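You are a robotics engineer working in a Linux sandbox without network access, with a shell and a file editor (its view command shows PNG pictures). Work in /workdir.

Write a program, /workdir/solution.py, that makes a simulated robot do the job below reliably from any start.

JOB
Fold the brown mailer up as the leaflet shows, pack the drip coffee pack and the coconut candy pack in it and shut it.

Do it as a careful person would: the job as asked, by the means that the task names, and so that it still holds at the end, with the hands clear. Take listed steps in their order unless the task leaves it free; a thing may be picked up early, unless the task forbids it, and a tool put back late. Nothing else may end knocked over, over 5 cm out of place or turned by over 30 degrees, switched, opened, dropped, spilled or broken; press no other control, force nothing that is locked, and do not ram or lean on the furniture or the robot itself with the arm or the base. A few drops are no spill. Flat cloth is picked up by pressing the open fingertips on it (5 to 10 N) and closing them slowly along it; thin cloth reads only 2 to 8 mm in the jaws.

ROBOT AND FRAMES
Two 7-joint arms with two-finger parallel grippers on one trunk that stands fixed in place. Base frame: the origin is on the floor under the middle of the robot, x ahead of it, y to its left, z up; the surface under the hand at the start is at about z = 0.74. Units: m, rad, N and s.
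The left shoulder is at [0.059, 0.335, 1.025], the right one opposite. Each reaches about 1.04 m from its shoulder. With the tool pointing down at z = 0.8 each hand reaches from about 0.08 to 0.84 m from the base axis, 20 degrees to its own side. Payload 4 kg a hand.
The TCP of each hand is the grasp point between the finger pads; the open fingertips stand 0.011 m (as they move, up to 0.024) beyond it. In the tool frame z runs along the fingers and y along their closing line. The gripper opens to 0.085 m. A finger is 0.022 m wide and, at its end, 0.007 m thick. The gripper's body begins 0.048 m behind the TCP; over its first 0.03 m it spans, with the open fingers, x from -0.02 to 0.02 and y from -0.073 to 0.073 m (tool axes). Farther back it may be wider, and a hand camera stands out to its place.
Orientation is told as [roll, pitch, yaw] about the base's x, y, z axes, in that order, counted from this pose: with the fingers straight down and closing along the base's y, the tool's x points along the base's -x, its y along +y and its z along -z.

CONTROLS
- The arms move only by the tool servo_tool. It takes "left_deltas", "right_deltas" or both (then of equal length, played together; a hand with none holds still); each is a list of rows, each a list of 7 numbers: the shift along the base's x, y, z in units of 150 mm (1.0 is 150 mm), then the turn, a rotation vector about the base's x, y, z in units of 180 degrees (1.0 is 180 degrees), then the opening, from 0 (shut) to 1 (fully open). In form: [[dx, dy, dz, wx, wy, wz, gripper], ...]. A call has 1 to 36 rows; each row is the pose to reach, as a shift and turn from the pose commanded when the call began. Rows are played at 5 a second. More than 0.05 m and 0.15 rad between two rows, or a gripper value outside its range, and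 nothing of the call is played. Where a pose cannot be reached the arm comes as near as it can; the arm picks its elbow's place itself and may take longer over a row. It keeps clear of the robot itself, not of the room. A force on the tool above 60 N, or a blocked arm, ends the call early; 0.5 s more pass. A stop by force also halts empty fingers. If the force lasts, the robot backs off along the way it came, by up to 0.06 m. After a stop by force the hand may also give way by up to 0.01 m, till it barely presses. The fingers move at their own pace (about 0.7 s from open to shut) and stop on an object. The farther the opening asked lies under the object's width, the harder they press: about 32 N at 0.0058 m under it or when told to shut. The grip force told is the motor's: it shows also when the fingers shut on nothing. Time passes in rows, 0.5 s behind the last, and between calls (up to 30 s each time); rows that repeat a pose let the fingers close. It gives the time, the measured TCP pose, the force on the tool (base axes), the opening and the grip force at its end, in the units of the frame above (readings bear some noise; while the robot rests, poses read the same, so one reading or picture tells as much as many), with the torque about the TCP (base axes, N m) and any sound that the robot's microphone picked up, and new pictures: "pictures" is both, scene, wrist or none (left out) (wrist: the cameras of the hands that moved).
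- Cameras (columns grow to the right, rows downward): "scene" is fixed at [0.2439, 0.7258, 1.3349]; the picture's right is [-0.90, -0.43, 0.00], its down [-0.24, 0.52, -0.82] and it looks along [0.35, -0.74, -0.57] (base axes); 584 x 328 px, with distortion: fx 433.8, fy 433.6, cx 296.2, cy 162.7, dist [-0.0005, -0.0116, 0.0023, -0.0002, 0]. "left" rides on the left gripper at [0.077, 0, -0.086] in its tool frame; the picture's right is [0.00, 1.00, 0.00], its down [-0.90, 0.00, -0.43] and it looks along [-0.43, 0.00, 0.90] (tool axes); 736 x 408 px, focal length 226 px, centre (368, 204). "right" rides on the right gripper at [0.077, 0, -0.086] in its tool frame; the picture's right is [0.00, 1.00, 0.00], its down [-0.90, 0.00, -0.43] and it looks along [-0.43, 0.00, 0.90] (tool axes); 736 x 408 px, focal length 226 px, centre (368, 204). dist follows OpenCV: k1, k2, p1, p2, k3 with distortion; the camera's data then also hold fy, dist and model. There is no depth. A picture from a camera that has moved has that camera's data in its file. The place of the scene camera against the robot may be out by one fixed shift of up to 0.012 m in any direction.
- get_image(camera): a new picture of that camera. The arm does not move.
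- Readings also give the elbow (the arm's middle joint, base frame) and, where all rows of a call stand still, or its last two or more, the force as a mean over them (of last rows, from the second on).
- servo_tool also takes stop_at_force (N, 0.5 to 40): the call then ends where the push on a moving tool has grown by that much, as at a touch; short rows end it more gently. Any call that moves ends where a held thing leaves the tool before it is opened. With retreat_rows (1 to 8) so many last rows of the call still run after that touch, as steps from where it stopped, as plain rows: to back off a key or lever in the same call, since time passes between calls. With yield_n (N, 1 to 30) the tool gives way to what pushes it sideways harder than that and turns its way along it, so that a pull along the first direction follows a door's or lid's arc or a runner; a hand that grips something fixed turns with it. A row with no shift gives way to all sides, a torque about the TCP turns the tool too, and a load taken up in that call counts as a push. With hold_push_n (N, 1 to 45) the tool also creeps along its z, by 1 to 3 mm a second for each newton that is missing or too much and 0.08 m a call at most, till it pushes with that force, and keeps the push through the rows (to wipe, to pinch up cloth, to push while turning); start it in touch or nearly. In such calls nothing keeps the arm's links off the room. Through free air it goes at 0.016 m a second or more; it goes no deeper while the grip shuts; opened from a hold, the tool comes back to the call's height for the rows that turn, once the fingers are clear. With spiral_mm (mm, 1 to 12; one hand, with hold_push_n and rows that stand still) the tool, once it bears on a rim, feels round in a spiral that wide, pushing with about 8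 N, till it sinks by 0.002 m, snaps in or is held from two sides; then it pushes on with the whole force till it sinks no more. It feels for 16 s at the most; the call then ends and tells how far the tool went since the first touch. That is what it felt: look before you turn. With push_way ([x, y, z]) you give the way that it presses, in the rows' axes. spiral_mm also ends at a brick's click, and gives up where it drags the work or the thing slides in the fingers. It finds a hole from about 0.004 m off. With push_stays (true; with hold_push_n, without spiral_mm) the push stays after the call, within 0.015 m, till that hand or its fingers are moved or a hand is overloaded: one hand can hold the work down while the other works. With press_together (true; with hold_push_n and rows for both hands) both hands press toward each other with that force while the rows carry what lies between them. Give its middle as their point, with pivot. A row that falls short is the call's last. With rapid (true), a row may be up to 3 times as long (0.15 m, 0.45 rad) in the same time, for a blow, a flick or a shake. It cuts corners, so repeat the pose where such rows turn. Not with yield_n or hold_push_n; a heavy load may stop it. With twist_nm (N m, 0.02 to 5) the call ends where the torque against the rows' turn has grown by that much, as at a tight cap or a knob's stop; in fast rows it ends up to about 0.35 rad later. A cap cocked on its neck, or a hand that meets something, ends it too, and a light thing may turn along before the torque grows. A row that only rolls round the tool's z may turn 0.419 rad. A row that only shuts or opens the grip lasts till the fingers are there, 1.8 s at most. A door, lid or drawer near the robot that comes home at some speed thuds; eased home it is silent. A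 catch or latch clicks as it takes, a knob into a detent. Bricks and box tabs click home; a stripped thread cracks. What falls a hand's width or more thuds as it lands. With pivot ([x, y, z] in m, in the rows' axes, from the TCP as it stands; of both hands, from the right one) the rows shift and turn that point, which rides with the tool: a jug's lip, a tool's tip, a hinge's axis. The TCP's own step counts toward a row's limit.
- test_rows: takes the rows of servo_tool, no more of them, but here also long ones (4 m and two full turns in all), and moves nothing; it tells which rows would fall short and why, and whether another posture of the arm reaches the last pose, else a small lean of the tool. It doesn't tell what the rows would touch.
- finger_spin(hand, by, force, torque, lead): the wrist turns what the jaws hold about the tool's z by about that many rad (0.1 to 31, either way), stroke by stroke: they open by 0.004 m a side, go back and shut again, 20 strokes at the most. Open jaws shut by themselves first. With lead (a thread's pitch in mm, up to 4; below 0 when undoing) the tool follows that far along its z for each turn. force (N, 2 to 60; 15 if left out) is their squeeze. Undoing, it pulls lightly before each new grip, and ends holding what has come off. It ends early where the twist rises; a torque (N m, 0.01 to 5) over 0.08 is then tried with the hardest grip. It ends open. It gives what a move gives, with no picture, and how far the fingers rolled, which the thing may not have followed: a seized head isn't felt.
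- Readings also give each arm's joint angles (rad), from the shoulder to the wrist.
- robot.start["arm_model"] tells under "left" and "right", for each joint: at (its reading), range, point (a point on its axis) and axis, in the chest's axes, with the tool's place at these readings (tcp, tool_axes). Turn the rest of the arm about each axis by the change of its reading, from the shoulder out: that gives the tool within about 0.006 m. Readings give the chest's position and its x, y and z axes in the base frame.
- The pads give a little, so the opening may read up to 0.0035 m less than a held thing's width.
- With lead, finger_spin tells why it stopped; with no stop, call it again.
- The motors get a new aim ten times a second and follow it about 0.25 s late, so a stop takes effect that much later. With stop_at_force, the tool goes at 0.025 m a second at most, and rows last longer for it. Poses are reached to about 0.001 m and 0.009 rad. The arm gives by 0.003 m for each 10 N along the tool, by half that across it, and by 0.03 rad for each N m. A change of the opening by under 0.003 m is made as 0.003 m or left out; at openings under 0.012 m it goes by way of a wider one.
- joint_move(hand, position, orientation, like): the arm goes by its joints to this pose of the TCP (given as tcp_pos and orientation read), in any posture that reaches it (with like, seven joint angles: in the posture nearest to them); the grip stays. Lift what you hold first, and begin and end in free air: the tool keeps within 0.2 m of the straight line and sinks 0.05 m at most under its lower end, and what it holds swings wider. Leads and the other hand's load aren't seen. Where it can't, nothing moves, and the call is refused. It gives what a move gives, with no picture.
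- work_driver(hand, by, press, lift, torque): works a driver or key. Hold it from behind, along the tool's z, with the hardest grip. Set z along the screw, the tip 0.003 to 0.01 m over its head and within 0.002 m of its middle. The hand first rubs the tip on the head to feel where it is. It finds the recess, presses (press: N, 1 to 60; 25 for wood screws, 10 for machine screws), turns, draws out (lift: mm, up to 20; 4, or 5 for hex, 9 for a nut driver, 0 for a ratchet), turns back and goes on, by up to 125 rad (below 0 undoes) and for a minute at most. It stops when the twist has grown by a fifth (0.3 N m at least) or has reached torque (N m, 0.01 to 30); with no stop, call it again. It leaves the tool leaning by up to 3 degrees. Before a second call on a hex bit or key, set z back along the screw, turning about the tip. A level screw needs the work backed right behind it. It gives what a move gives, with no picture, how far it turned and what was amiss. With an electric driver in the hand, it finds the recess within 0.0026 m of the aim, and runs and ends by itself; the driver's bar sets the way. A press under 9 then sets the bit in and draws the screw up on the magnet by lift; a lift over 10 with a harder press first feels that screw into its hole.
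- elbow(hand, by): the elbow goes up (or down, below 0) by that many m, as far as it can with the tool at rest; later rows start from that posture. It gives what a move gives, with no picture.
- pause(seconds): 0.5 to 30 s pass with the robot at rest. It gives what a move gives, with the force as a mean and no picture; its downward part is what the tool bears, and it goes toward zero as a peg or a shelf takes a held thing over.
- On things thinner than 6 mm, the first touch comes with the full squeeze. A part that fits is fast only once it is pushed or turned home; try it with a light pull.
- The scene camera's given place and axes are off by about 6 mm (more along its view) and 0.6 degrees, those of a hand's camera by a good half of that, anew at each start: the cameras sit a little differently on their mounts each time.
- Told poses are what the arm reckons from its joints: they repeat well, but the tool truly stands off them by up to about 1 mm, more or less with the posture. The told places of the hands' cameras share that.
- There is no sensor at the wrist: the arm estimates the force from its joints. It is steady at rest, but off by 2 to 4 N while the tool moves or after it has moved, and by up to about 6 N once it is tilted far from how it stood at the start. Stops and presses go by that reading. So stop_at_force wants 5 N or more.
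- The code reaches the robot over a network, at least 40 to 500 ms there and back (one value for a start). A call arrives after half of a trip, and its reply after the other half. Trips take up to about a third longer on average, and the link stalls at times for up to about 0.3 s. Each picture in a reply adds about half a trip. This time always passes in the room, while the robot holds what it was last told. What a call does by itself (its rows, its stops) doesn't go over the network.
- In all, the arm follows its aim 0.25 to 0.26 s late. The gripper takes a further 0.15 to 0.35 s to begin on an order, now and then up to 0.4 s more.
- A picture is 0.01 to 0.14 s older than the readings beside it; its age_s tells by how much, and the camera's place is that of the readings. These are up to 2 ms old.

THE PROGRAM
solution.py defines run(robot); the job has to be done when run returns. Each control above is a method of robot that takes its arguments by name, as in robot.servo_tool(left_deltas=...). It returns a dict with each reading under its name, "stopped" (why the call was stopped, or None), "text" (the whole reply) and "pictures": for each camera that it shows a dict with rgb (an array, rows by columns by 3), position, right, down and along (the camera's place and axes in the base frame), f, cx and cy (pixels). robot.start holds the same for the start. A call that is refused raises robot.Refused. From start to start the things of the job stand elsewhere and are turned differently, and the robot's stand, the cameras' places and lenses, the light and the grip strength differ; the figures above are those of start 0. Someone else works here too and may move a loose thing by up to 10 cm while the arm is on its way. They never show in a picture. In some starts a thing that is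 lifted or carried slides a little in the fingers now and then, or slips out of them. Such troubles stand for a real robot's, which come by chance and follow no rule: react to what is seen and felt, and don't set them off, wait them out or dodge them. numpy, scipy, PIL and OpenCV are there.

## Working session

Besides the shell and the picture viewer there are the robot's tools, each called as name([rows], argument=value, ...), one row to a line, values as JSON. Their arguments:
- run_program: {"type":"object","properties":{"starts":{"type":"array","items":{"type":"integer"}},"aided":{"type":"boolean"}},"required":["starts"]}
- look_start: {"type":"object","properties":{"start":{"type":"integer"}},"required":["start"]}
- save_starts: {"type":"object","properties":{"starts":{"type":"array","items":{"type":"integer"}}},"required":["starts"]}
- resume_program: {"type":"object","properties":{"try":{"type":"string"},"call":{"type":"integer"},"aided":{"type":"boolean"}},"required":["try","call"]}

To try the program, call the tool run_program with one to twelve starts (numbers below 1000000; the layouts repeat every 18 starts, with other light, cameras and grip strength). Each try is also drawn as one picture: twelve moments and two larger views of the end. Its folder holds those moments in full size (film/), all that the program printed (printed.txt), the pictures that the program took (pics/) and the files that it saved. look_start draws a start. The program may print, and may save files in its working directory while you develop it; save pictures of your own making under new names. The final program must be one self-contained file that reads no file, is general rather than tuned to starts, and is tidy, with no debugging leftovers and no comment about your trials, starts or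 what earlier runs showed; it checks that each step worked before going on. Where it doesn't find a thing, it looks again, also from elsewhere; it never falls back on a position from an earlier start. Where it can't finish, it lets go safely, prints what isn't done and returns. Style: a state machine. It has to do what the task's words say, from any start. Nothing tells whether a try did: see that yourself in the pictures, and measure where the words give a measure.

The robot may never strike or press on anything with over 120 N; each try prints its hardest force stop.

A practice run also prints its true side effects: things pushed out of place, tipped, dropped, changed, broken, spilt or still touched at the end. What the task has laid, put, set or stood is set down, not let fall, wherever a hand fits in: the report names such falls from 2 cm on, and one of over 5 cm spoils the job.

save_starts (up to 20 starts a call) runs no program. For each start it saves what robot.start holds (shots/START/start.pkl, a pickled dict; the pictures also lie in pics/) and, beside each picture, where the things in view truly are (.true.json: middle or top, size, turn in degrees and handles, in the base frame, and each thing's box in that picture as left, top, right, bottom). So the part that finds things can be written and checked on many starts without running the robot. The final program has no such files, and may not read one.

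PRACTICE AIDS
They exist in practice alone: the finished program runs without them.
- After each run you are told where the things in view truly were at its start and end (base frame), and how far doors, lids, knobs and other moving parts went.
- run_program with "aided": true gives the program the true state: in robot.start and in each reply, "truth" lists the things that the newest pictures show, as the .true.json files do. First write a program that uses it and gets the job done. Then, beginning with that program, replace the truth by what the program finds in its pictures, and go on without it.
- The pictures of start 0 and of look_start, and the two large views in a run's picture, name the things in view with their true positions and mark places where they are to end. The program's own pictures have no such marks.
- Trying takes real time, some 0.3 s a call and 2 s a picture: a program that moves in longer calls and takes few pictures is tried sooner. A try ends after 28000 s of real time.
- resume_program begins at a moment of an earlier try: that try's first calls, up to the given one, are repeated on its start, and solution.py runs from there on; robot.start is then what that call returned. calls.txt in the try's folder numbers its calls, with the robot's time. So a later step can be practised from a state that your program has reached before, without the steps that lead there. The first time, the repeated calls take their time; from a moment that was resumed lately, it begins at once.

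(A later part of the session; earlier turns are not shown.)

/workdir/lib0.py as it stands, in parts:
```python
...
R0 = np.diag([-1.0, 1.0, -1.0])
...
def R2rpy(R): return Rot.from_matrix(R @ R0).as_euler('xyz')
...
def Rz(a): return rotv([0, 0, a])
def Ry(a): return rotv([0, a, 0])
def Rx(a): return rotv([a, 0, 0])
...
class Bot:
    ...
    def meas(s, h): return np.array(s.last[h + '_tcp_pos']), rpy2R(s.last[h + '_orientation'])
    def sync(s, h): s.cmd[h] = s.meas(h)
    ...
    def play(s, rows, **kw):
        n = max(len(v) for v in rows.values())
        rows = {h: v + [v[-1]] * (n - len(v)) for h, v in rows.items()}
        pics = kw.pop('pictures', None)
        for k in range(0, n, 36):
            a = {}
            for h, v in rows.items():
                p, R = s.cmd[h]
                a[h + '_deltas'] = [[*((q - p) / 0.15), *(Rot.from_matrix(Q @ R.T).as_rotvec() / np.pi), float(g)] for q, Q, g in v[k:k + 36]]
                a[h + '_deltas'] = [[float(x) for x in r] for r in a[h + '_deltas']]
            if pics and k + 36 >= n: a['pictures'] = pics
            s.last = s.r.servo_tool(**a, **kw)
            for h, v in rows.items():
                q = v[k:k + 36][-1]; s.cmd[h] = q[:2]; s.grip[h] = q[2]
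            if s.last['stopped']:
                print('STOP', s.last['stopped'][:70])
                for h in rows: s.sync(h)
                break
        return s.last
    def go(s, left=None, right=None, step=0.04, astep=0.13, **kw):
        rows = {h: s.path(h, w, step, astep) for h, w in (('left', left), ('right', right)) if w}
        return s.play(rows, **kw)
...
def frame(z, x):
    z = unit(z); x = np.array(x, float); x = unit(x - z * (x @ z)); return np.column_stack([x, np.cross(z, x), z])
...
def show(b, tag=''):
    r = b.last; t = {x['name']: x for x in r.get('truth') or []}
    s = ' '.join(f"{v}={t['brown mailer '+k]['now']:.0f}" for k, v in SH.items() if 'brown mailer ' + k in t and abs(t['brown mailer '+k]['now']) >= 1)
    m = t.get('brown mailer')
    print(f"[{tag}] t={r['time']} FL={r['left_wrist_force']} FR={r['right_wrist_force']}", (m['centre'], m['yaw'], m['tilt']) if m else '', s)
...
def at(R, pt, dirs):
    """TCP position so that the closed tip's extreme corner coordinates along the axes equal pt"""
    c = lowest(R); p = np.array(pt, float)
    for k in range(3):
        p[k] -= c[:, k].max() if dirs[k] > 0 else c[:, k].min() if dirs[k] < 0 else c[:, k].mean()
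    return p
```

run_program(starts=[0], aided=true)

```text
start 0: the program ran to its end; ended at 28 s after 14 calls; force stops 0; side effects: none; picture: runs/005_start0/film.png
truly, at the start (base frame, m): brown mailer middle [0.491, 0.015, 0.741], turned -90.0 degrees; drip coffee pack middle [0.686, 0.346, 0.749], turned -47.0 degrees; brown mailer inside top [0.495, 0.015, 0.743], turned -90.0 degrees; coconut candy pack middle [0.645, -0.21, 0.749], turned 109.0 degrees; brown mailer left inner wall middle [0.49, 0.214, 0.741], turned to 0.0 degrees (shut 90.0, open 0.0); brown mailer left wall top middle [0.49, 0.18, 0.741], turned to 0.0 degrees (shut 90.0, open 0.0); brown mailer left outer wall middle [0.491, 0.145, 0.741], turned to 0.0 degrees (shut 90.0, open 0.0); brown mailer left front ear middle [0.399, 0.137, 0.741], turned to -0.0 degrees (shut 90.0, open 0.0); brown mailer left back ear middle [0.582, 0.137, 0.741], turned to 0.0 degrees (shut 90.0, open 0.0); brown mailer right front ear middle [0.399, -0.108, 0.741], turned to -0.0 degrees (shut 90.0, open 0.0); brown mailer right wall top middle [0.491, -0.15, 0.741], turned to 0.0 degrees (shut 90.0, open 0.0); brown mailer right outer wall middle [0.491, -0.115, 0.741], turned to 0.0 degrees (shut 90.0, open 0.0); brown mailer right inner wall middle [0.491, -0.184, 0.741], turned to 0.0 degrees (shut 90.0, open 0.0); brown mailer right back ear middle [0.583, -0.107, 0.741], turned to 0.0 degrees (shut 90.0, open 0.0); brown mailer front wall middle [0.398, 0.015, 0.741], turned to 0.0 degrees (shut 90.0, open 0.0); brown mailer left lid wing middle [0.676, 0.126, 0.741], turned to 0.0 degrees (shut 90.0, open 0.0)
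truly, at the end (base frame, m): brown mailer middle [0.491, 0.015, 0.741], turned -90.0 degrees; drip coffee pack middle [0.686, 0.346, 0.749], turned -47.0 degrees; brown mailer inside top [0.495, 0.015, 0.743], turned -90.0 degrees; coconut candy pack middle [0.645, -0.21, 0.749], turned 109.0 degrees; brown mailer right outer wall middle [0.491, -0.115, 0.741], turned to 0.0 degrees (shut 90.0, open 0.0); brown mailer front wall middle [0.398, 0.015, 0.741], turned to 0.0 degrees (shut 90.0, open 0.0); brown mailer right front ear middle [0.399, -0.108, 0.741], turned to -0.0 degrees (shut 90.0, open 0.0); brown mailer back wall middle [0.584, 0.015, 0.741], turned to -0.0 degrees (shut 90.0, open 0.0); brown mailer right wall top middle [0.491, -0.15, 0.741], turned to 0.0 degrees (shut 90.0, open 0.0); brown mailer right back ear middle [0.583, -0.107, 0.741], turned to 0.0 degrees (shut 90.0, open 0.0); brown mailer right inner wall middle [0.491, -0.184, 0.741], turned to 0.0 degrees (shut 90.0, open 0.0); brown mailer left outer wall middle [0.491, 0.145, 0.741], turned to 0.0 degrees (shut 90.0, open 0.0); brown mailer left front ear middle [0.399, 0.137, 0.741], turned to -0.0 degrees (shut 90.0, open 0.0); brown mailer left back ear middle [0.582, 0.137, 0.741], turned to 0.0 degrees (shut 90.0, open 0.0); brown mailer lid middle [0.675, 0.015, 0.741], turned to -0.0 degrees (shut 90.0, open 0.0); brown mailer right lid wing middle [0.676, -0.095, 0.741], turned to 0.0 degrees (shut 90.0, open 0.0)
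truly, parts that move: brown mailer left inner wall turns from 90 (shut) to 0 (open) degrees: 0 at the start, 0 to 0 on the way, 0 at the end; brown mailer left wall top turns from 90 (shut) to 0 (open) degrees: 0 at the start, 0 to 0 on the way, 0 at the end; brown mailer left outer wall turns from 90 (shut) to 0 (open) degrees: 0 at the start, 0 to 0 on the way, 0 at the end; brown mailer left front ear turns from 90 (shut) to 0 (open) degrees: -0 at the start, -0 to -0 on the way, -0 at the end; brown mailer left back ear turns from 90 (shut) to 0 (open) degrees: 0 at the start, 0 to 0 on the way, 0 at the end; brown mailer right front ear turns from 90 (shut) to 0 (open) degrees: -0 at the start, -0 to -0 on the way, -0 at the end; brown mailer right wall top turns from 90 (shut) to 0 (open) degrees: 0 at the start, 0 to 0 on the way, 0 at the end; brown mailer right outer wall turns from 90 (shut) to 0 (open) degrees: 0 at the start, 0 to 0 on the way, 0 at the end
[above] t=3.2 FL=[0.3, 1.4, 0.0] FR=[-2.0, 1.4, -0.7] ([0.491, 0.015, 0.741], -90.0, 0) 
[-0.0086     -0.0186      0.11410116]
[-0.0079     -0.0185      0.09030116]
[] t=7.8 FL=[0.3, 1.3, -0.2] FR=[-1.3, 1.5, -0.1] ([0.491, 0.015, 0.741], -90.0, 0) 
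[-0.0022 -0.0027  0.1158]
[-0.0055 -0.0053  0.1793]
[] t=11.9 FL=[0.7, 2.6, 1.8] FR=[-0.1, 1.3, 0.3] ([0.491, 0.015, 0.741], -90.0, 0) 
[-0.0057 -0.0208  0.1789]
[edge] t=15.8 FL=[-0.2, 1.5, 1.2] FR=[0.0, 1.3, 0.4] ([0.491, 0.015, 0.741], -90.0, 0) 
[arc 2] t=17.7 FL=[0.3, 1.5, 0.4] FR=[-0.1, 1.3, 0.4] ([0.491, 0.015, 0.741], -90.0, 0) 
[arc 5] t=19.6 FL=[0.3, 1.4, -0.3] FR=[-0.1, 1.3, 0.4] ([0.491, 0.015, 0.741], -90.0, 0) 
[arc 10] t=21.4 FL=[1.2, 1.5, 1.4] FR=[-0.1, 1.3, 0.4] ([0.491, 0.015, 0.741], -90.0, 0) 
[arc 20] t=23.3 FL=[-0.5, 1.3, -1.1] FR=[-0.1, 1.3, 0.4] ([0.491, 0.015, 0.741], -90.0, 0) 
[arc 35] t=25.3 FL=[1.3, 3.1, -0.4] FR=[-0.1, 1.3, 0.4] ([0.491, 0.015, 0.741], -90.0, 0) 
[arc 50] t=26.6 FL=[1.2, 1.4, 0.3] FR=[-0.8, 1.4, 0.1] ([0.491, 0.015, 0.741], -90.0, 0) 
[release] t=27.8 FL=[0.5, 1.2, 0.5] FR=[-0.7, 1.4, 0.1] ([0.491, 0.015, 0.741], -90.0, 0) 
every row is in reach
```

```bash
cd /workdir; cat > e2.py <<'E'
def notes(r):
    return [l for l in r['text'].split('\n') if not l.startswith(('time','left_','right_','chest'))]
def run(robot):
    b = Bot(robot); O = np.array([0.491, 0.015, 0.74])
    up = np.array([0,0,1.]); X = np.array([0,-1.,0])
    RR = Rx(20*D) @ Rz(90*D) @ R0; RL = Rz(-90*D)@R0
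    pr = O + [0.0, -0.03, 0.003+0.011*np.cos(20*D)+0.011*np.sin(20*D)]
    pl = at(RL, O + [0.0, 0.237, 0.0], (0,-1,-1))
    r=b.go(right=[(pr+0.1*up,RR,1),(pr+0.01*up,RR,1)], left=[(pl+0.1*up,RL,0),(pl+0.008*up,RL,0)], pictures='scene'); show(b,'above')
    print(r['text']); print(list(r)); print(pl,pr)
E
cat lib0.py e2.py > solution.py
```

```text
(no output)
```

run_program(starts=[0])

```text
start 0: the program ran to its end; ended at 3 s after 1 calls; force stops 0; side effects: none; picture: runs/006_start0/film.png
truly, at the start (base frame, m): brown mailer middle [0.491, 0.015, 0.741], turned -90.0 degrees; drip coffee pack middle [0.686, 0.346, 0.749], turned -47.0 degrees; brown mailer inside top [0.495, 0.015, 0.743], turned -90.0 degrees; coconut candy pack middle [0.645, -0.21, 0.749], turned 109.0 degrees; brown mailer left inner wall middle [0.49, 0.214, 0.741], turned to 0.0 degrees (shut 90.0, open 0.0); brown mailer left wall top middle [0.49, 0.18, 0.741], turned to 0.0 degrees (shut 90.0, open 0.0); brown mailer left outer wall middle [0.491, 0.145, 0.741], turned to 0.0 degrees (shut 90.0, open 0.0); brown mailer left front ear middle [0.399, 0.137, 0.741], turned to -0.0 degrees (shut 90.0, open 0.0); brown mailer left back ear middle [0.582, 0.137, 0.741], turned to 0.0 degrees (shut 90.0, open 0.0); brown mailer right front ear middle [0.399, -0.108, 0.741], turned to -0.0 degrees (shut 90.0, open 0.0); brown mailer right wall top middle [0.491, -0.15, 0.741], turned to 0.0 degrees (shut 90.0, open 0.0); brown mailer right outer wall middle [0.491, -0.115, 0.741], turned to 0.0 degrees (shut 90.0, open 0.0); brown mailer right inner wall middle [0.491, -0.184, 0.741], turned to 0.0 degrees (shut 90.0, open 0.0); brown mailer right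 back ear middle [0.583, -0.107, 0.741], turned to 0.0 degrees (shut 90.0, open 0.0); brown mailer front wall middle [0.398, 0.015, 0.741], turned to 0.0 degrees (shut 90.0, open 0.0); brown mailer left lid wing middle [0.676, 0.126, 0.741], turned to 0.0 degrees (shut 90.0, open 0.0)
truly, at the end (base frame, m): brown mailer middle [0.491, 0.015, 0.741], turned -90.0 degrees; drip coffee pack middle [0.686, 0.346, 0.749], turned -47.0 degrees; brown mailer inside top [0.495, 0.015, 0.743], turned -90.0 degrees; coconut candy pack middle [0.645, -0.21, 0.749], turned 109.0 degrees; brown mailer left inner wall middle [0.49, 0.214, 0.741], turned to 0.0 degrees (shut 90.0, open 0.0); brown mailer right outer wall middle [0.491, -0.115, 0.741], turned to 0.0 degrees (shut 90.0, open 0.0); brown mailer left wall top middle [0.49, 0.18, 0.741], turned to 0.0 degrees (shut 90.0, open 0.0); brown mailer front wall middle [0.398, 0.015, 0.741], turned to 0.0 degrees (shut 90.0, open 0.0); brown mailer right front ear middle [0.399, -0.108, 0.741], turned to -0.0 degrees (shut 90.0, open 0.0); brown mailer back wall middle [0.584, 0.015, 0.741], turned to -0.0 degrees (shut 90.0, open 0.0); brown mailer right wall top middle [0.491, -0.15, 0.741], turned to 0.0 degrees (shut 90.0, open 0.0); brown mailer left outer wall middle [0.491, 0.145, 0.741], turned to 0.0 degrees (shut 90.0, open 0.0); brown mailer right back ear middle [0.583, -0.107, 0.741], turned to 0.0 degrees (shut 90.0, open 0.0); brown mailer right inner wall middle [0.491, -0.184, 0.741], turned to 0.0 degrees (shut 90.0, open 0.0); brown mailer left front ear middle [0.399, 0.137, 0.741], turned to -0.0 degrees (shut 90.0, open 0.0); brown mailer left back ear middle [0.582, 0.137, 0.741], turned to 0.0 degrees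 (shut 90.0, open 0.0)
truly, parts that move: brown mailer left inner wall turns from 90 (shut) to 0 (open) degrees: 0 at the start, 0 to 0 on the way, 0 at the end; brown mailer left wall top turns from 90 (shut) to 0 (open) degrees: 0 at the start, 0 to 0 on the way, 0 at the end; brown mailer left outer wall turns from 90 (shut) to 0 (open) degrees: 0 at the start, 0 to 0 on the way, 0 at the end; brown mailer left front ear turns from 90 (shut) to 0 (open) degrees: -0 at the start, -0 to -0 on the way, -0 at the end; brown mailer left back ear turns from 90 (shut) to 0 (open) degrees: 0 at the start, 0 to 0 on the way, 0 at the end; brown mailer right front ear turns from 90 (shut) to 0 (open) degrees: -0 at the start, -0 to -0 on the way, -0 at the end; brown mailer right wall top turns from 90 (shut) to 0 (open) degrees: 0 at the start, 0 to 0 on the way, 0 at the end; brown mailer right outer wall turns from 90 (shut) to 0 (open) degrees: 0 at the start, 0 to 0 on the way, 0 at the end
[above] t=3.2 FL=[0.3, 1.4, 0.0] FR=[-2.0, 1.4, -0.7]  
time: 3.2
left_tcp_pos: [0.4885, 0.2603, 0.8975]
left_orientation: [0.004, -0.002, -1.267]
left_wrist_force: [0.3, 1.4, 0.0]
left_torque: [-0.2, 0.19, 0.15]
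left_opening: 0.0
left_grasp_force: 25.6
left_joint angles: [-0.463, 1.508, -2.073, 1.758, 1.405, 2.047, 3.06]
left_elbow: [0.429, 0.5301, 1.0568]
left hand out of reach, approached as far as the arm can: row 11 (row 11: joint 6, 7 at its end (1 is at the shoulder); short by 0.007 m and 0.07 rad)
right_tcp_pos: [0.4827, -0.0338, 0.8917]
right_orientation: [0.037, -0.303, 1.325]
right_wrist_force: [-2.0, 1.4, -0.7]
right_torque: [-0.16, -0.3, -0.03]
right_opening: 0.0852
right_grasp_force: 0.0
right_joint angles: [-0.255, 1.138, -1.536, 1.691, 1.133, 1.183, 3.063]
right_elbow: [0.4241, -0.4369, 1.207]
left joints allow a turn about the tool's z of: [0.0, -6.283]
right joints allow a turn about the tool's z of: [6.283, 0.0]
chest position: [0.0, 0.0, 1.0249]
chest axes: [[1.0, 0.0, 0.0], [0.0, 1.0, 0.0], [0.0, 0.0, 1.0]]
['stopped', 'text', 'time', 'left_tcp_pos', 'left_orientation', 'left_wrist_force', 'left_torque', 'left_opening', 'left_grasp_force', 'left_joint angles', 'left_elbow', 'left hand out of reach, approached as far as the arm can', 'right_tcp_pos', 'right_orientation', 'right_wrist_force', 'right_torque', 'right_opening', 'right_grasp_force', 'right_joint angles', 'right_elbow', "left joints allow a turn about the tool's z of", "right joints allow a turn about the tool's z of", 'chest position', 'chest axes', 'pictures']
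[0.491 0.263 0.764] [ 0.491      -0.015       0.75709884]
```

```bash
cd /workdir; python3 - <<'E'
s=open('lib0.py').read()
s=s.replace("""            if s.last['stopped']:
                print('STOP', s.last['stopped'][:70])""","""            short = [(k, v) for k, v in s.last.items() if 'out of reach' in k]
            if short: print('SHORT', short)
            if s.last['stopped'] or short:
                print('STOP', str(s.last['stopped'])[:40])""")
open('lib0.py','w').write(s)
E
cat > e2.py <<'E'
def run(robot):
    b = Bot(robot); O = np.array([0.491, 0.015, 0.74])
    up = np.array([0,0,1.]); X = np.array([0,-1.,0])
    RR = R0; RL = R0
    pr = O + [0.0, -0.03, 0.003+0.011]
    pl = at(RL, O + [0.0, 0.237, 0.0], (0,-1,-1))
    b.go(right=[(pr+0.1*up,RR,1),(pr+0.01*up,RR,1)], left=[(pl+0.1*up,RL,0),(pl+0.008*up,RL,0)], pictures='scene'); show(b,'above')
    r = b.go(right=[(pr-0.01*up,RR,1)], step=0.002, stop_at_force=6);  print(b.meas('right')[0]-pr)
    r = b.go(right=[(None,None)]*4, hold_push_n=25, push_way=[0,0,-1], push_stays=True);  print(b.meas('right')[0]-pr); show(b)
    r = b.go(left=[(pl-0.01*up,RL,0)], step=0.002, stop_at_force=6); print(b.meas('left')[0]-pl)
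    p = b.meas('left')[0]+0.001*up
    b.go(left=[(p,RL,0)]); print(b.meas('left')[0]-pl); show(b)
    r = b.go(left=[(p+0.015*X,RL,0)], step=0.001, stop_at_force=6, pictures='scene'); print(b.meas('left')[0]-pl); show(b,'edge')
    p = b.cmd['left'][0]; L=0.132
    def arc(a, sq=0.001): return p + X*(L-(L-sq)*np.cos(a*D)) + up*(L-sq)*np.sin(a*D)
    for a0,a1 in ((0,2),(2,5),(5,10),(10,20),(20,35)):
        b.go(left=[(arc(a),RL,0) for a in np.linspace(a0,a1,6)[1:]], pictures='scene'); show(b,f'arc {a1}')
    q = arc(35)
    b.go(left=[(q-0.06*X,RL,0)], step=0.01, pictures='both'); show(b,'release')
    print(robot.test_rows(left_deltas=[[0,-0.2*k,0,0,0,0,0] for k in range(1,9)])['text'])
E
cat lib0.py e2.py > solution.py
```

```text
(no output)
```

run_program(starts=[0], aided=true)

```text
start 0: the program ran to its end; ended at 26 s after 13 calls; force stops 0; side effects: gift box is still touched; picture: runs/007_start0/film.png
truly, at the start (base frame, m): brown mailer middle [0.491, 0.015, 0.741], turned -90.0 degrees; drip coffee pack middle [0.686, 0.346, 0.749], turned -47.0 degrees; brown mailer inside top [0.495, 0.015, 0.743], turned -90.0 degrees; coconut candy pack middle [0.645, -0.21, 0.749], turned 109.0 degrees; brown mailer left inner wall middle [0.49, 0.214, 0.741], turned to 0.0 degrees (shut 90.0, open 0.0); brown mailer left wall top middle [0.49, 0.18, 0.741], turned to 0.0 degrees (shut 90.0, open 0.0); brown mailer left outer wall middle [0.491, 0.145, 0.741], turned to 0.0 degrees (shut 90.0, open 0.0); brown mailer left front ear middle [0.399, 0.137, 0.741], turned to -0.0 degrees (shut 90.0, open 0.0); brown mailer left back ear middle [0.582, 0.137, 0.741], turned to 0.0 degrees (shut 90.0, open 0.0); brown mailer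 right front ear middle [0.399, -0.108, 0.741], turned to -0.0 degrees (shut 90.0, open 0.0); brown mailer right wall top middle [0.491, -0.15, 0.741], turned to 0.0 degrees (shut 90.0, open 0.0); brown mailer right outer wall middle [0.491, -0.115, 0.741], turned to 0.0 degrees (shut 90.0, open 0.0); brown mailer right inner wall middle [0.491, -0.184, 0.741], turned to 0.0 degrees (shut 90.0, open 0.0); brown mailer right back ear middle [0.583, -0.107, 0.741], turned to 0.0 degrees (shut 90.0, open 0.0); brown mailer front wall middle [0.398, 0.015, 0.741], turned to 0.0 degrees (shut 90.0, open 0.0); brown mailer left lid wing middle [0.676, 0.126, 0.741], turned to 0.0 degrees (shut 90.0, open 0.0)
truly, at the end (base frame, m): brown mailer middle [0.491, 0.015, 0.741], turned -90.0 degrees; drip coffee pack middle [0.686, 0.346, 0.749], turned -47.0 degrees; brown mailer inside top [0.495, 0.015, 0.743], turned -90.0 degrees; coconut candy pack middle [0.645, -0.21, 0.749], turned 109.0 degrees; brown mailer front wall middle [0.398, 0.015, 0.742], turned to 0.0 degrees (shut 90.0, open 0.0); brown mailer back wall middle [0.584, 0.015, 0.741], turned to 0.0 degrees (shut 90.0, open 0.0); brown mailer right outer wall middle [0.491, -0.115, 0.742], turned to 0.0 degrees (shut 90.0, open 0.0); brown mailer left inner wall middle [0.491, 0.214, 0.742], turned to -0.2 degrees (shut 90.0, open 0.0); brown mailer right back ear middle [0.583, -0.107, 0.742], turned to 0.0 degrees (shut 90.0, open 0.0); brown mailer right front ear middle [0.4, -0.108, 0.742], turned to 0.0 degrees (shut 90.0, open 0.0); brown mailer right wall top middle [0.491, -0.15, 0.742], turned to -0.0 degrees (shut 90.0, open 0.0); brown mailer left wall top middle [0.491, 0.18, 0.742], turned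 to -0.4 degrees (shut 90.0, open 0.0); brown mailer left outer wall middle [0.491, 0.145, 0.742], turned to 0.3 degrees (shut 90.0, open 0.0); brown mailer right inner wall middle [0.492, -0.184, 0.742], turned to -0.0 degrees (shut 90.0, open 0.0); brown mailer left back ear middle [0.582, 0.138, 0.742], turned to 0.0 degrees (shut 90.0, open 0.0); brown mailer left front ear middle [0.399, 0.137, 0.742], turned to 0.0 degrees (shut 90.0, open 0.0)
truly, parts that move: brown mailer left inner wall turns from 90 (shut) to 0 (open) degrees: 0 at the start, -0.2 to 4.1 on the way, -0.2 at the end; brown mailer left wall top turns from 90 (shut) to 0 (open) degrees: 0 at the start, -0.4 to 4.5 on the way, -0.4 at the end; brown mailer left outer wall turns from 90 (shut) to 0 (open) degrees: 0 at the start, 0 to 6.1 on the way, 0.3 at the end; brown mailer left front ear turns from 90 (shut) to 0 (open) degrees: -0 at the start, -0 to -0 on the way, 0 at the end; brown mailer left back ear turns from 90 (shut) to 0 (open) degrees: 0 at the start, 0 to 0 on the way, 0 at the end; brown mailer right front ear turns from 90 (shut) to 0 (open) degrees: -0 at the start, -0 to -0 on the way, 0 at the end; brown mailer right wall top turns from 90 (shut) to 0 (open) degrees: 0 at the start, 0 to 0 on the way, -0 at the end; brown mailer right outer wall turns from 90 (shut) to 0 (open) degrees: 0 at the start, 0 to 0 on the way, 0 at the end
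[above] t=2.6 FL=[-0.5, 1.5, 2.0] FR=[-2.0, 2.4, 0.6] ([0.491, 0.015, 0.741], -90.0, 0) 
STOP stopped in row 9 (right hand): the force
[-0.0004  0.     -0.0003]
[-0.0003  0.0005 -0.0007]
[] t=6.8 FL=[-0.4, 1.5, 2.1] FR=[-7.8, -4.0, 24.5] ([0.491, 0.015, 0.741], -90.0, 0) 
STOP stopped in row 8 (left hand): the force 
[-1.8e-03  1.0e-04  4.0e-04]
[-0.0007 -0.0006  0.0009]
[] t=10.0 FL=[-0.7, 1.4, 1.1] FR=[-8.1, -2.9, 24.6] ([0.491, 0.015, 0.741], -90.0, 0) 
STOP stopped in row 15 (left hand): the force
[-0.0014 -0.0097  0.0012]
[edge] t=13.7 FL=[0.2, 4.5, 0.2] FR=[-8.1, -2.8, 24.7] ([0.491, 0.015, 0.741], -90.0, 0) 
[arc 2] t=15.6 FL=[-0.6, 5.3, 1.5] FR=[-8.0, -2.8, 24.6] ([0.491, 0.015, 0.741], -90.0, 0) Lt=1 Lo=1
[arc 5] t=17.5 FL=[1.3, 4.5, 0.9] FR=[-7.9, -2.9, 24.6] ([0.491, 0.015, 0.741], -90.0, 0) Li=2 Lt=2 Lo=3
[arc 10] t=19.3 FL=[0.3, 3.2, -0.1] FR=[-7.9, -2.7, 24.5] ([0.491, 0.015, 0.741], -90.0, 0) Li=4 Lt=4 Lo=6
[arc 20] t=21.2 FL=[-0.1, 0.9, 0.5] FR=[-7.9, -2.3, 24.2] ([0.491, 0.015, 0.741], -90.0, 0) 
[arc 35] t=23.1 FL=[-0.9, 0.8, 0.4] FR=[-7.9, -2.2, 24.3] ([0.491, 0.015, 0.741], -90.0, 0) 
[release] t=25.1 FL=[1.2, 2.1, -0.1] FR=[-7.8, -2.3, 24.2] ([0.491, 0.015, 0.741], -90.0, 0) 
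left hand would fall short: row 8 (row 8: the arm would meet the other arm; short by 0.024 m and 0.0 rad; no clear posture reaches the last pose from here; it does with the tool turned by [-0.262, 0.0, 0.0] rad about the base axes)
```

```bash
cd /workdir; cat > e2.py <<'E'
def run(robot):
    b = Bot(robot); O = np.array([0.491, 0.015, 0.74])
    up = np.array([0,0,1.]); X = np.array([0,-1.,0])
    RR = Rx(35*D)@R0; RL = R0
    pr = at(RR, O + [0.0, -0.05, 0.003], (0,0,-1))
    pl = at(RL, O + [0.0, 0.237, 0.0], (0,-1,-1))
    b.go(right=[(pr+0.1*up,RR,0),(pr+0.006*up,RR,0)], left=[(pl+0.1*up,RL,0),(pl+0.008*up,RL,0),(pl+0.001*up,RL,0)])
    r = b.go(right=[(pr-0.01*up,RR,0)], step=0.002, stop_at_force=6);  print(b.meas('right')[0]-pr)
    r = b.go(right=[(None,None)]*4, hold_push_n=25, push_way=[0,0,-1], push_stays=True);  print(b.meas('right')[0]-pr); show(b)
    p = pl+0.001*up
    r = b.go(left=[(p+0.015*X,RL,0)], step=0.001, stop_at_force=6); print(b.meas('left')[0]-pl)
    p = b.cmd['left'][0]; L=0.132
    def arc(a):
        sq=0.001+L*(1-np.cos(0.7*a*D)); return p + X*(L-(L-sq)*np.cos(a*D)) + up*(L-sq)*np.sin(a*D)
    for a0,a1 in ((0,10),(10,20),(20,35)):
        b.go(left=[(arc(a),RL,0) for a in np.linspace(a0,a1,8)[1:]], pictures='scene'); show(b,f'arc {a1}')
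    RL2=Rx(-45*D)@R0
    def tip(v,w): return at(RL2, O+[0,v,w],(0,-1,0))
    b.go(left=[(tip(0.18,0.045),RL2,0)],step=0.01,pictures='scene'); show(b,'lean')
    for v,w in ((0.13,0.04),(0.11,0.045),(0.098,0.05),(0.08,0.05),(0.065,0.045)):
        b.go(left=[(tip(v,w),RL2,0)],step=0.01,pictures='scene'); show(b,f'push {v}')
        b.go(left=[(tip(0.20,0.02),RL2,0)],step=0.01,pictures='scene'); show(b,f'rel')
    b.last=robot.pause(seconds=15)
    b.go(left=[(None,None,0)],pictures='scene'); show(b,f'later')
E
cat lib0.py e2.py > solution.py
```

```text
(no output)
```

run_program(starts=[0], aided=true)

```text
start 0: the program ran to its end; ended at 67 s after 20 calls; force stops 0; side effects: gift box is still touched; picture: runs/008_start0/film.png
truly, at the start (base frame, m): brown mailer middle [0.491, 0.015, 0.741], turned -90.0 degrees; drip coffee pack middle [0.686, 0.346, 0.749], turned -47.0 degrees; brown mailer inside top [0.495, 0.015, 0.743], turned -90.0 degrees; coconut candy pack middle [0.645, -0.21, 0.749], turned 109.0 degrees; brown mailer left inner wall middle [0.49, 0.214, 0.741], turned to 0.0 degrees (shut 90.0, open 0.0); brown mailer left wall top middle [0.49, 0.18, 0.741], turned to 0.0 degrees (shut 90.0, open 0.0); brown mailer left outer wall middle [0.491, 0.145, 0.741], turned to 0.0 degrees (shut 90.0, open 0.0); brown mailer left front ear middle [0.399, 0.137, 0.741], turned to -0.0 degrees (shut 90.0, open 0.0); brown mailer left back ear middle [0.582, 0.137, 0.741], turned to 0.0 degrees (shut 90.0, open 0.0); brown mailer right front ear middle [0.399, -0.108, 0.741], turned to -0.0 degrees (shut 90.0, open 0.0); brown mailer right wall top middle [0.491, -0.15, 0.741], turned to 0.0 degrees (shut 90.0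, open 0.0); brown mailer right outer wall middle [0.491, -0.115, 0.741], turned to 0.0 degrees (shut 90.0, open 0.0); brown mailer right inner wall middle [0.491, -0.184, 0.741], turned to 0.0 degrees (shut 90.0, open 0.0); brown mailer right back ear middle [0.583, -0.107, 0.741], turned to 0.0 degrees (shut 90.0, open 0.0); brown mailer front wall middle [0.398, 0.015, 0.741], turned to 0.0 degrees (shut 90.0, open 0.0); brown mailer left lid wing middle [0.676, 0.126, 0.741], turned to 0.0 degrees (shut 90.0, open 0.0)
truly, at the end (base frame, m): brown mailer middle [0.491, 0.015, 0.741], turned -90.0 degrees; drip coffee pack middle [0.686, 0.346, 0.749], turned -47.0 degrees; brown mailer inside top [0.495, 0.015, 0.743], turned -90.0 degrees; coconut candy pack middle [0.645, -0.21, 0.749], turned 109.0 degrees; brown mailer left inner wall middle [0.49, 0.214, 0.743], turned to -1.3 degrees (shut 90.0, open 0.0); brown mailer left wall top middle [0.491, 0.18, 0.742], turned to 4.0 degrees (shut 90.0, open 0.0); brown mailer right outer wall middle [0.492, -0.115, 0.742], turned to 0.0 degrees (shut 90.0, open 0.0); brown mailer left outer wall middle [0.491, 0.145, 0.742], turned to 0.0 degrees (shut 90.0, open 0.0); brown mailer right wall top middle [0.492, -0.15, 0.742], turned to -0.0 degrees (shut 90.0, open 0.0); brown mailer right back ear middle [0.583, -0.107, 0.742], turned to 0.0 degrees (shut 90.0, open 0.0); brown mailer right front ear middle [0.4, -0.107, 0.742], turned to 0.0 degrees (shut 90.0, open 0.0); brown mailer back wall middle [0.584, 0.016, 0.741], turned to 0.0 degrees (shut 90.0, open 0.0); brown mailer front wall middle [0.398, 0.015, 0.741], turned to 0.0 degrees (shut 90.0, open 0.0); brown mailer right inner wall middle [0.492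, -0.184, 0.742], turned to -0.0 degrees (shut 90.0, open 0.0); brown mailer left back ear middle [0.582, 0.138, 0.742], turned to -0.0 degrees (shut 90.0, open 0.0); brown mailer left front ear middle [0.399, 0.137, 0.742], turned to -0.0 degrees (shut 90.0, open 0.0)
truly, parts that move: brown mailer left inner wall turns from 90 (shut) to 0 (open) degrees: 0 at the start, -1.3 to 11.3 on the way, -1.3 at the end; brown mailer left wall top turns from 90 (shut) to 0 (open) degrees: 0 at the start, 0 to 11.8 on the way, 4 at the end; brown mailer left outer wall turns from 90 (shut) to 0 (open) degrees: 0 at the start, 0 to 8.7 on the way, 0 at the end; brown mailer left front ear turns from 90 (shut) to 0 (open) degrees: -0 at the start, -0 to -0 on the way, -0 at the end; brown mailer left back ear turns from 90 (shut) to 0 (open) degrees: 0 at the start, 0 to 0 on the way, -0 at the end; brown mailer right front ear turns from 90 (shut) to 0 (open) degrees: -0 at the start, -0 to -0 on the way, 0 at the end; brown mailer right wall top turns from 90 (shut) to 0 (open) degrees: 0 at the start, 0 to 0 on the way, -0 at the end; brown mailer right outer wall turns from 90 (shut) to 0 (open) degrees: 0 at the start, 0 to 0 on the way, 0 at the end
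STOP stopped in row 8 (right hand): the force
[ 4.00000000e-04  6.58344724e-05 -2.06147234e-03]
[ 0.0003     -0.00013417 -0.00326147]
[] t=6.4 FL=[-0.2, 2.5, 1.2] FR=[-6.5, -4.0, 25.1] ([0.491, 0.015, 0.741], -90.0, 0) 
STOP stopped in row 16 (left hand): the force
[-0.0009 -0.0101  0.0017]
[arc 10] t=12.6 FL=[-0.4, 4.5, 0.3] FR=[-6.3, -4.1, 25.4] ([0.491, 0.015, 0.741], -90.0, 0) Li=5 Lt=5 Lo=5
[arc 20] t=14.9 FL=[-0.4, 5.6, 2.1] FR=[-6.3, -4.3, 25.7] ([0.491, 0.015, 0.741], -90.0, 0) Li=11 Lt=12 Lo=9
[arc 35] t=17.2 FL=[0.2, 1.1, 0.9] FR=[-6.1, -3.9, 25.3] ([0.491, 0.015, 0.741], -90.0, 0) Li=-1 Lt=4
[lean] t=19.4 FL=[-0.3, 2.5, -0.3] FR=[-6.2, -4.5, 25.8] ([0.491, 0.015, 0.741], -90.0, 0) Li=-1 Lt=4
[push 0.13] t=21.5 FL=[-1.2, 4.5, -0.4] FR=[-6.1, -4.0, 25.4] ([0.491, 0.015, 0.741], -90.0, 0) Li=-1 Lt=4
[rel] t=24.0 FL=[0.0, 3.4, -0.4] FR=[-5.9, -4.0, 25.3] ([0.491, 0.015, 0.741], -90.0, 0) Li=-1 Lt=4
[push 0.11] t=26.8 FL=[-1.6, 3.0, 0.0] FR=[-5.8, -3.5, 25.2] ([0.491, 0.015, 0.741], -90.0, 0) Li=-1 Lt=4
[rel] t=29.7 FL=[-0.8, 2.2, 0.6] FR=[-5.7, -3.7, 25.3] ([0.491, 0.015, 0.741], -90.0, 0) Li=-1 Lt=4
[push 0.098] t=32.8 FL=[-1.0, 2.4, 1.0] FR=[-5.6, -3.5, 25.0] ([0.491, 0.015, 0.741], -90.0, 0) Li=-1 Lt=4
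[rel] t=35.8 FL=[-0.1, 2.6, 0.1] FR=[-5.6, -3.7, 25.2] ([0.491, 0.015, 0.741], -90.0, 0) Li=-1 Lt=4
[push 0.08] t=39.3 FL=[0.7, 3.0, 0.1] FR=[-5.6, -3.4, 25.0] ([0.491, 0.015, 0.741], -90.0, 0) Li=-1 Lt=4
[rel] t=42.8 FL=[-0.7, 1.7, -0.5] FR=[-5.5, -3.5, 25.1] ([0.491, 0.015, 0.741], -90.0, 0) Li=-1 Lt=4
[push 0.065] t=46.4 FL=[-1.6, 3.4, -0.5] FR=[-5.5, -3.3, 25.1] ([0.491, 0.015, 0.741], -90.0, 0) Li=-1 Lt=4
[rel] t=50.1 FL=[-1.5, 1.1, 0.2] FR=[-5.4, -3.7, 25.3] ([0.491, 0.015, 0.741], -90.0, 0) Li=-1 Lt=4
[later] t=66.9 FL=[-1.3, 1.0, 0.0] FR=[-5.1, -3.1, 24.9] ([0.491, 0.015, 0.741], -90.0, 0) Li=-1 Lt=4
```

```bash
cd /workdir; cat > e2.py <<'E'
def run(robot):
    b = Bot(robot); O = np.array([0.491, 0.015, 0.74])
    up = np.array([0,0,1.]); X = np.array([1.,0,0])
    RR = Rx(35*D)@R0; RL = R0
    pr = at(RR, O + [0.04, 0.025, 0.003], (0,0,-1))
    pl = at(RL, O + [-0.131, 0.025, 0.0], (1,0,-1))
    b.go(right=[(pr+0.1*up,RR,0),(pr+0.006*up,RR,0)], left=[(pl+0.1*up,RL,0),(pl+0.008*up,RL,0),(pl+0.004*up,RL,0)])
    r = b.go(right=[(pr-0.01*up,RR,0)], step=0.002, stop_at_force=6)
    r = b.go(right=[(None,None)]*4, hold_push_n=25, push_way=[0,0,-1], push_stays=True); show(b)
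    r = b.go(left=[(pl-0.01*up,RL,0)], step=0.001, stop_at_force=5); print(b.meas('left')[0]-pl); show(b)
    p = b.meas('left')[0]+0.0003*up
    r = b.go(left=[(p,RL,0),(p+0.015*X,RL,0)], step=0.001, stop_at_force=8); print(b.meas('left')[0]-pl); show(b,'edge')
    p = b.cmd['left'][0]; L=0.063
    def arc(a):
        sq=0.002; return p + X*(L-(L-sq)*np.cos(a*D)) + up*(L-sq)*np.sin(a*D)
    for a0,a1 in ((0,5),(5,15),(15,35)):
        b.go(left=[(arc(a),RL,0) for a in np.linspace(a0,a1,8)[1:]], pictures='scene'); show(b,f'arc {a1}')
    RL2=Ry(-30*D)@R0
    def tip(u,w): return at(RL2, O+[u,0.025,w],(1,0,0))
    b.go(left=[(b.cmd['left'][0]-0.03*X,RL,0),(tip(-0.135,0.012),RL2,0)],step=0.01,pictures='scene'); show(b,'lean')
    for v,w in ((-0.10,0.02),(-0.08,0.035),(-0.0635,0.045),(-0.045,0.045),(-0.035,0.04)):
        b.go(left=[(tip(-0.11,0.012),RL2,0),(tip(v,w),RL2,0)]+[(None,None)]*2,step=0.01,pictures='scene'); show(b,f'push {v}')
        b.go(left=[(tip(-0.135,0.015),RL2,0)],step=0.01,pictures='scene'); show(b,f'rel')
    b.last=robot.pause(seconds=15)
    b.go(left=[(None,None,0)],pictures='scene'); show(b,f'later')
    b.go(left=[([0.38,0.1,0.95],R0,0)],right=[([0.55,-0.1,1.0],R0,0)])
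    b.go(left=[([0.5,0.25,1.0],R0,0)],right=[([0.5,-0.2,1.0],R0,0)])
    b.last=robot.joint_move(hand='right',position=[0.5,-0.10,1.11],orientation=list(R2rpy(frame([0,.9,.43],[0,.43,-.9])))); b.sync('right')
    import json
    L=[]
    for yaw,g in ((0,0),(90,0),(90,1),(90,0.5),(180,0)):
        r=b.go(left=[([0.5,0.15,0.95],Rz(yaw*D)@R0,g)]+[(None,None)]*4)
        robot.get_image(camera='right'); L.append((r['left_tcp_pos'],r['left_orientation'],r['left_opening']))
    json.dump(L,open('poses.json','w'))
E
cat lib0.py e2.py > solution.py
```

```text
(no output)
```

run_program(starts=[0], aided=true)

```text
start 0: the program crashed; ended at 74 s after 24 calls; force stops 0; side effects: none; picture: runs/009_start0/film.png
truly, at the start (base frame, m): brown mailer middle [0.491, 0.015, 0.741], turned -90.0 degrees; drip coffee pack middle [0.686, 0.346, 0.749], turned -47.0 degrees; brown mailer inside top [0.495, 0.015, 0.743], turned -90.0 degrees; coconut candy pack middle [0.645, -0.21, 0.749], turned 109.0 degrees; brown mailer left inner wall middle [0.49, 0.214, 0.741], turned to 0.0 degrees (shut 90.0, open 0.0); brown mailer left wall top middle [0.49, 0.18, 0.741], turned to 0.0 degrees (shut 90.0, open 0.0); brown mailer left outer wall middle [0.491, 0.145, 0.741], turned to 0.0 degrees (shut 90.0, open 0.0); brown mailer left front ear middle [0.399, 0.137, 0.741], turned to -0.0 degrees (shut 90.0, open 0.0); brown mailer left back ear middle [0.582, 0.137, 0.741], turned to 0.0 degrees (shut 90.0, open 0.0); brown mailer right front ear middle [0.399, -0.108, 0.741], turned to -0.0 degrees (shut 90.0, open 0.0); brown mailer right wall top middle [0.491, -0.15, 0.741], turned to 0.0 degrees (shut 90.0, open 0.0); brown mailer right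 outer wall middle [0.491, -0.115, 0.741], turned to 0.0 degrees (shut 90.0, open 0.0); brown mailer right inner wall middle [0.491, -0.184, 0.741], turned to 0.0 degrees (shut 90.0, open 0.0); brown mailer right back ear middle [0.583, -0.107, 0.741], turned to 0.0 degrees (shut 90.0, open 0.0); brown mailer front wall middle [0.398, 0.015, 0.741], turned to 0.0 degrees (shut 90.0, open 0.0); brown mailer left lid wing middle [0.676, 0.126, 0.741], turned to 0.0 degrees (shut 90.0, open 0.0)
truly, at the end (base frame, m): brown mailer middle [0.492, 0.012, 0.741], turned -90.0 degrees; drip coffee pack middle [0.686, 0.346, 0.749], turned -47.0 degrees; brown mailer inside top [0.496, 0.012, 0.743], turned -90.0 degrees; coconut candy pack middle [0.645, -0.21, 0.749], turned 109.0 degrees; brown mailer right inner wall middle [0.492, -0.187, 0.742], turned to -0.0 degrees (shut 90.0, open 0.0); brown mailer right wall top middle [0.492, -0.153, 0.742], turned to -0.0 degrees (shut 90.0, open 0.0); brown mailer right outer wall middle [0.492, -0.118, 0.742], turned to 0.0 degrees (shut 90.0, open 0.0); brown mailer left inner wall middle [0.491, 0.211, 0.742], turned to -0.0 degrees (shut 90.0, open 0.0); brown mailer left wall top middle [0.492, 0.177, 0.742], turned to -0.0 degrees (shut 90.0, open 0.0); brown mailer right back ear middle [0.584, -0.11, 0.742], turned to 0.0 degrees (shut 90.0, open 0.0); brown mailer right front ear middle [0.401, -0.11, 0.742], turned to 0.0 degrees (shut 90.0, open 0.0); brown mailer left outer wall middle [0.492, 0.142, 0.742], turned to 0.0 degrees (shut 90.0, open 0.0); brown mailer left back ear middle [0.583, 0.135, 0.742], turned to 0.0 degrees (shut 90.0, open 0.0); brown mailer left front ear middle [0.4, 0.134, 0.742],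 turned to 0.0 degrees (shut 90.0, open 0.0); brown mailer right lid wing middle [0.678, -0.098, 0.742], turned to 0.0 degrees (shut 90.0, open 0.0); brown mailer back wall middle [0.585, 0.013, 0.742], turned to 0.0 degrees (shut 90.0, open 0.0)
truly, parts that move: brown mailer left inner wall turns from 90 (shut) to 0 (open) degrees: 0 at the start, 0 to 0 on the way, -0 at the end; brown mailer left wall top turns from 90 (shut) to 0 (open) degrees: 0 at the start, 0 to 0 on the way, -0 at the end; brown mailer left outer wall turns from 90 (shut) to 0 (open) degrees: 0 at the start, 0 to 0 on the way, 0 at the end; brown mailer left front ear turns from 90 (shut) to 0 (open) degrees: -0 at the start, -0 to -0 on the way, 0 at the end; brown mailer left back ear turns from 90 (shut) to 0 (open) degrees: 0 at the start, 0 to 0 on the way, 0 at the end; brown mailer right front ear turns from 90 (shut) to 0 (open) degrees: -0 at the start, -0 to -0 on the way, 0 at the end; brown mailer right wall top turns from 90 (shut) to 0 (open) degrees: 0 at the start, 0 to 0 on the way, -0 at the end; brown mailer right outer wall turns from 90 (shut) to 0 (open) degrees: 0 at the start, 0 to 0 on the way, 0 at the end

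STOP stopped in row 6 (left hand): the force 
[-0.0008 -0.0005  0.0002]
[] t=8.9 FL=[0.7, 1.5, 2.7] FR=[-9.0, -5.5, 25.6] ([0.491, 0.015, 0.741], -90.0, 0) 
STOP stopped in row 17 (left hand): the force
[0.0078 0.0002 0.0004]
[edge] t=13.1 FL=[-0.8, 1.7, 1.4] FR=[-6.5, -3.5, 26.2] ([0.493, 0.016, 0.741], -90.0, 0) 
[arc 5] t=15.2 FL=[-2.9, 0.5, -1.3] FR=[-6.4, -3.4, 26.3] ([0.493, 0.016, 0.741], -90.0, 0) F=4
[arc 15] t=17.5 FL=[0.4, 1.6, 2.0] FR=[-6.3, -3.4, 26.3] ([0.493, 0.016, 0.741], -90.0, 0) 
[arc 35] t=19.7 FL=[0.3, 1.0, 0.0] FR=[-6.3, -3.2, 26.2] ([0.493, 0.016, 0.741], -90.0, 0) 
[lean] t=24.2 FL=[1.9, 2.8, 1.4] FR=[-6.2, -3.1, 26.2] ([0.493, 0.016, 0.741], -90.0, 0) 
[push -0.1] t=26.5 FL=[0.7, 2.2, 1.6] FR=[-6.2, -3.0, 26.2] ([0.493, 0.016, 0.741], -90.0, 0) 
[rel] t=28.1 FL=[1.3, 1.4, 3.5] FR=[-5.9, -2.9, 26.0] ([0.493, 0.016, 0.741], -90.0, 0) 
[push -0.08] t=30.8 FL=[1.2, 2.3, 1.3] FR=[-6.1, -3.0, 26.2] ([0.493, 0.016, 0.741], -90.0, 0) 
[rel] t=32.9 FL=[-0.2, 1.9, 1.9] FR=[-5.9, -2.9, 26.1] ([0.493, 0.016, 0.741], -90.0, 0) 
[push -0.0635] t=36.0 FL=[0.9, 3.4, 1.0] FR=[-6.0, -2.8, 26.0] ([0.493, 0.016, 0.741], -90.0, 0) 
[rel] t=38.5 FL=[1.0, 3.7, 1.4] FR=[-5.9, -2.9, 26.1] ([0.493, 0.016, 0.741], -90.0, 0) 
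[push -0.045] t=41.9 FL=[1.9, 3.6, 0.8] FR=[-5.9, -2.8, 26.1] ([0.493, 0.016, 0.741], -90.0, 0) 
[rel] t=44.8 FL=[1.3, 2.9, 1.8] FR=[-5.8, -2.7, 26.0] ([0.493, 0.016, 0.741], -90.0, 0) 
[push -0.035] t=48.4 FL=[2.4, 1.6, 1.2] FR=[-5.8, -2.7, 26.0] ([0.493, 0.016, 0.741], -90.0, 0) 
[rel] t=51.5 FL=[2.6, 3.6, 1.2] FR=[-5.7, -2.5, 26.0] ([0.493, 0.016, 0.741], -90.0, 0) 
[later] t=68.3 FL=[2.7, 2.9, 1.1] FR=[-5.4, -2.2, 25.9] ([0.493, 0.016, 0.741], -90.0, 0) 
Traceback (most recent call last):
  File "solution.py", line 98, in run
    b.last=robot.joint_move(hand='right',position=[0.5,-0.10,1.11],orientation=list(R2rpy(frame([0,.9,.43],[0,.43,-.9])))); b.sync('right')
           ~~~~~~~~~~~~~~~~^^^^^^^^^^^^^^^^^^^^^^^^^^^^^^^^^^^^^^^^^^^^^^^^^^^^^^^^^^^^^^^^^^^^^^^^^^^^^^^^^^^^^^^^^^^^^^^
Refused: it found no way there; nothing moved
```

```bash
cd /workdir
python3 - <<'E'
s=open('e2.py').read()
a=s.index("    p = b.meas('left')[0]+0.0003*up"); e=s.index("    RL2=")
s=s[:a]+'''    p = b.meas('left')[0]+0.0003*up
    r = b.go(left=[(p,RL,0),(p+0.006*X,RL,0)], step=0.002)
    r = b.go(left=[(None,None)]*5, hold_push_n=10, push_way=[1,0,0]); print(b.meas('left')[0]-pl); show(b,'edge')
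    L=0.063
    for a0,a1 in ((0,5),(5,15),(15,35)):
        b.sync('left'); p = b.cmd['left'][0]
        arc=lambda a: p + X*L*(np.cos(a0*D)-np.cos(a*D)) + up*L*(np.sin(a*D)-np.sin(a0*D))
        b.go(left=[(arc(a),RL,0) for a in np.linspace(a0,a1,8)[1:]], pictures='scene', hold_push_n=10, push_way=[1,0,0]); print(b.meas('left')[0]-pl); show(b,f'arc {a1}')
    b.sync('left')
'''+s[e:]
s=s.replace("    b.last=robot.joint_move(hand='right',position=[0.5,-0.10,1.11],orientation=list(R2rpy(frame([0,.9,.43],[0,.43,-.9])))); b.sync('right')","    b.go(right=[([0.5,-0.2,1.0],Rz(-90*D)@R0,1),([0.5,-0.2,1.0],Rz(-180*D)@R0,1),([0.5,-0.2,1.0],Rz(-270*D)@R0,1),([0.5,-0.05,1.02],Rx(65*D)@Rz(90*D)@R0,1)])")
open('e2.py','w').write(s)
E
cat lib0.py e2.py > solution.py
```

```text
(no output)
```

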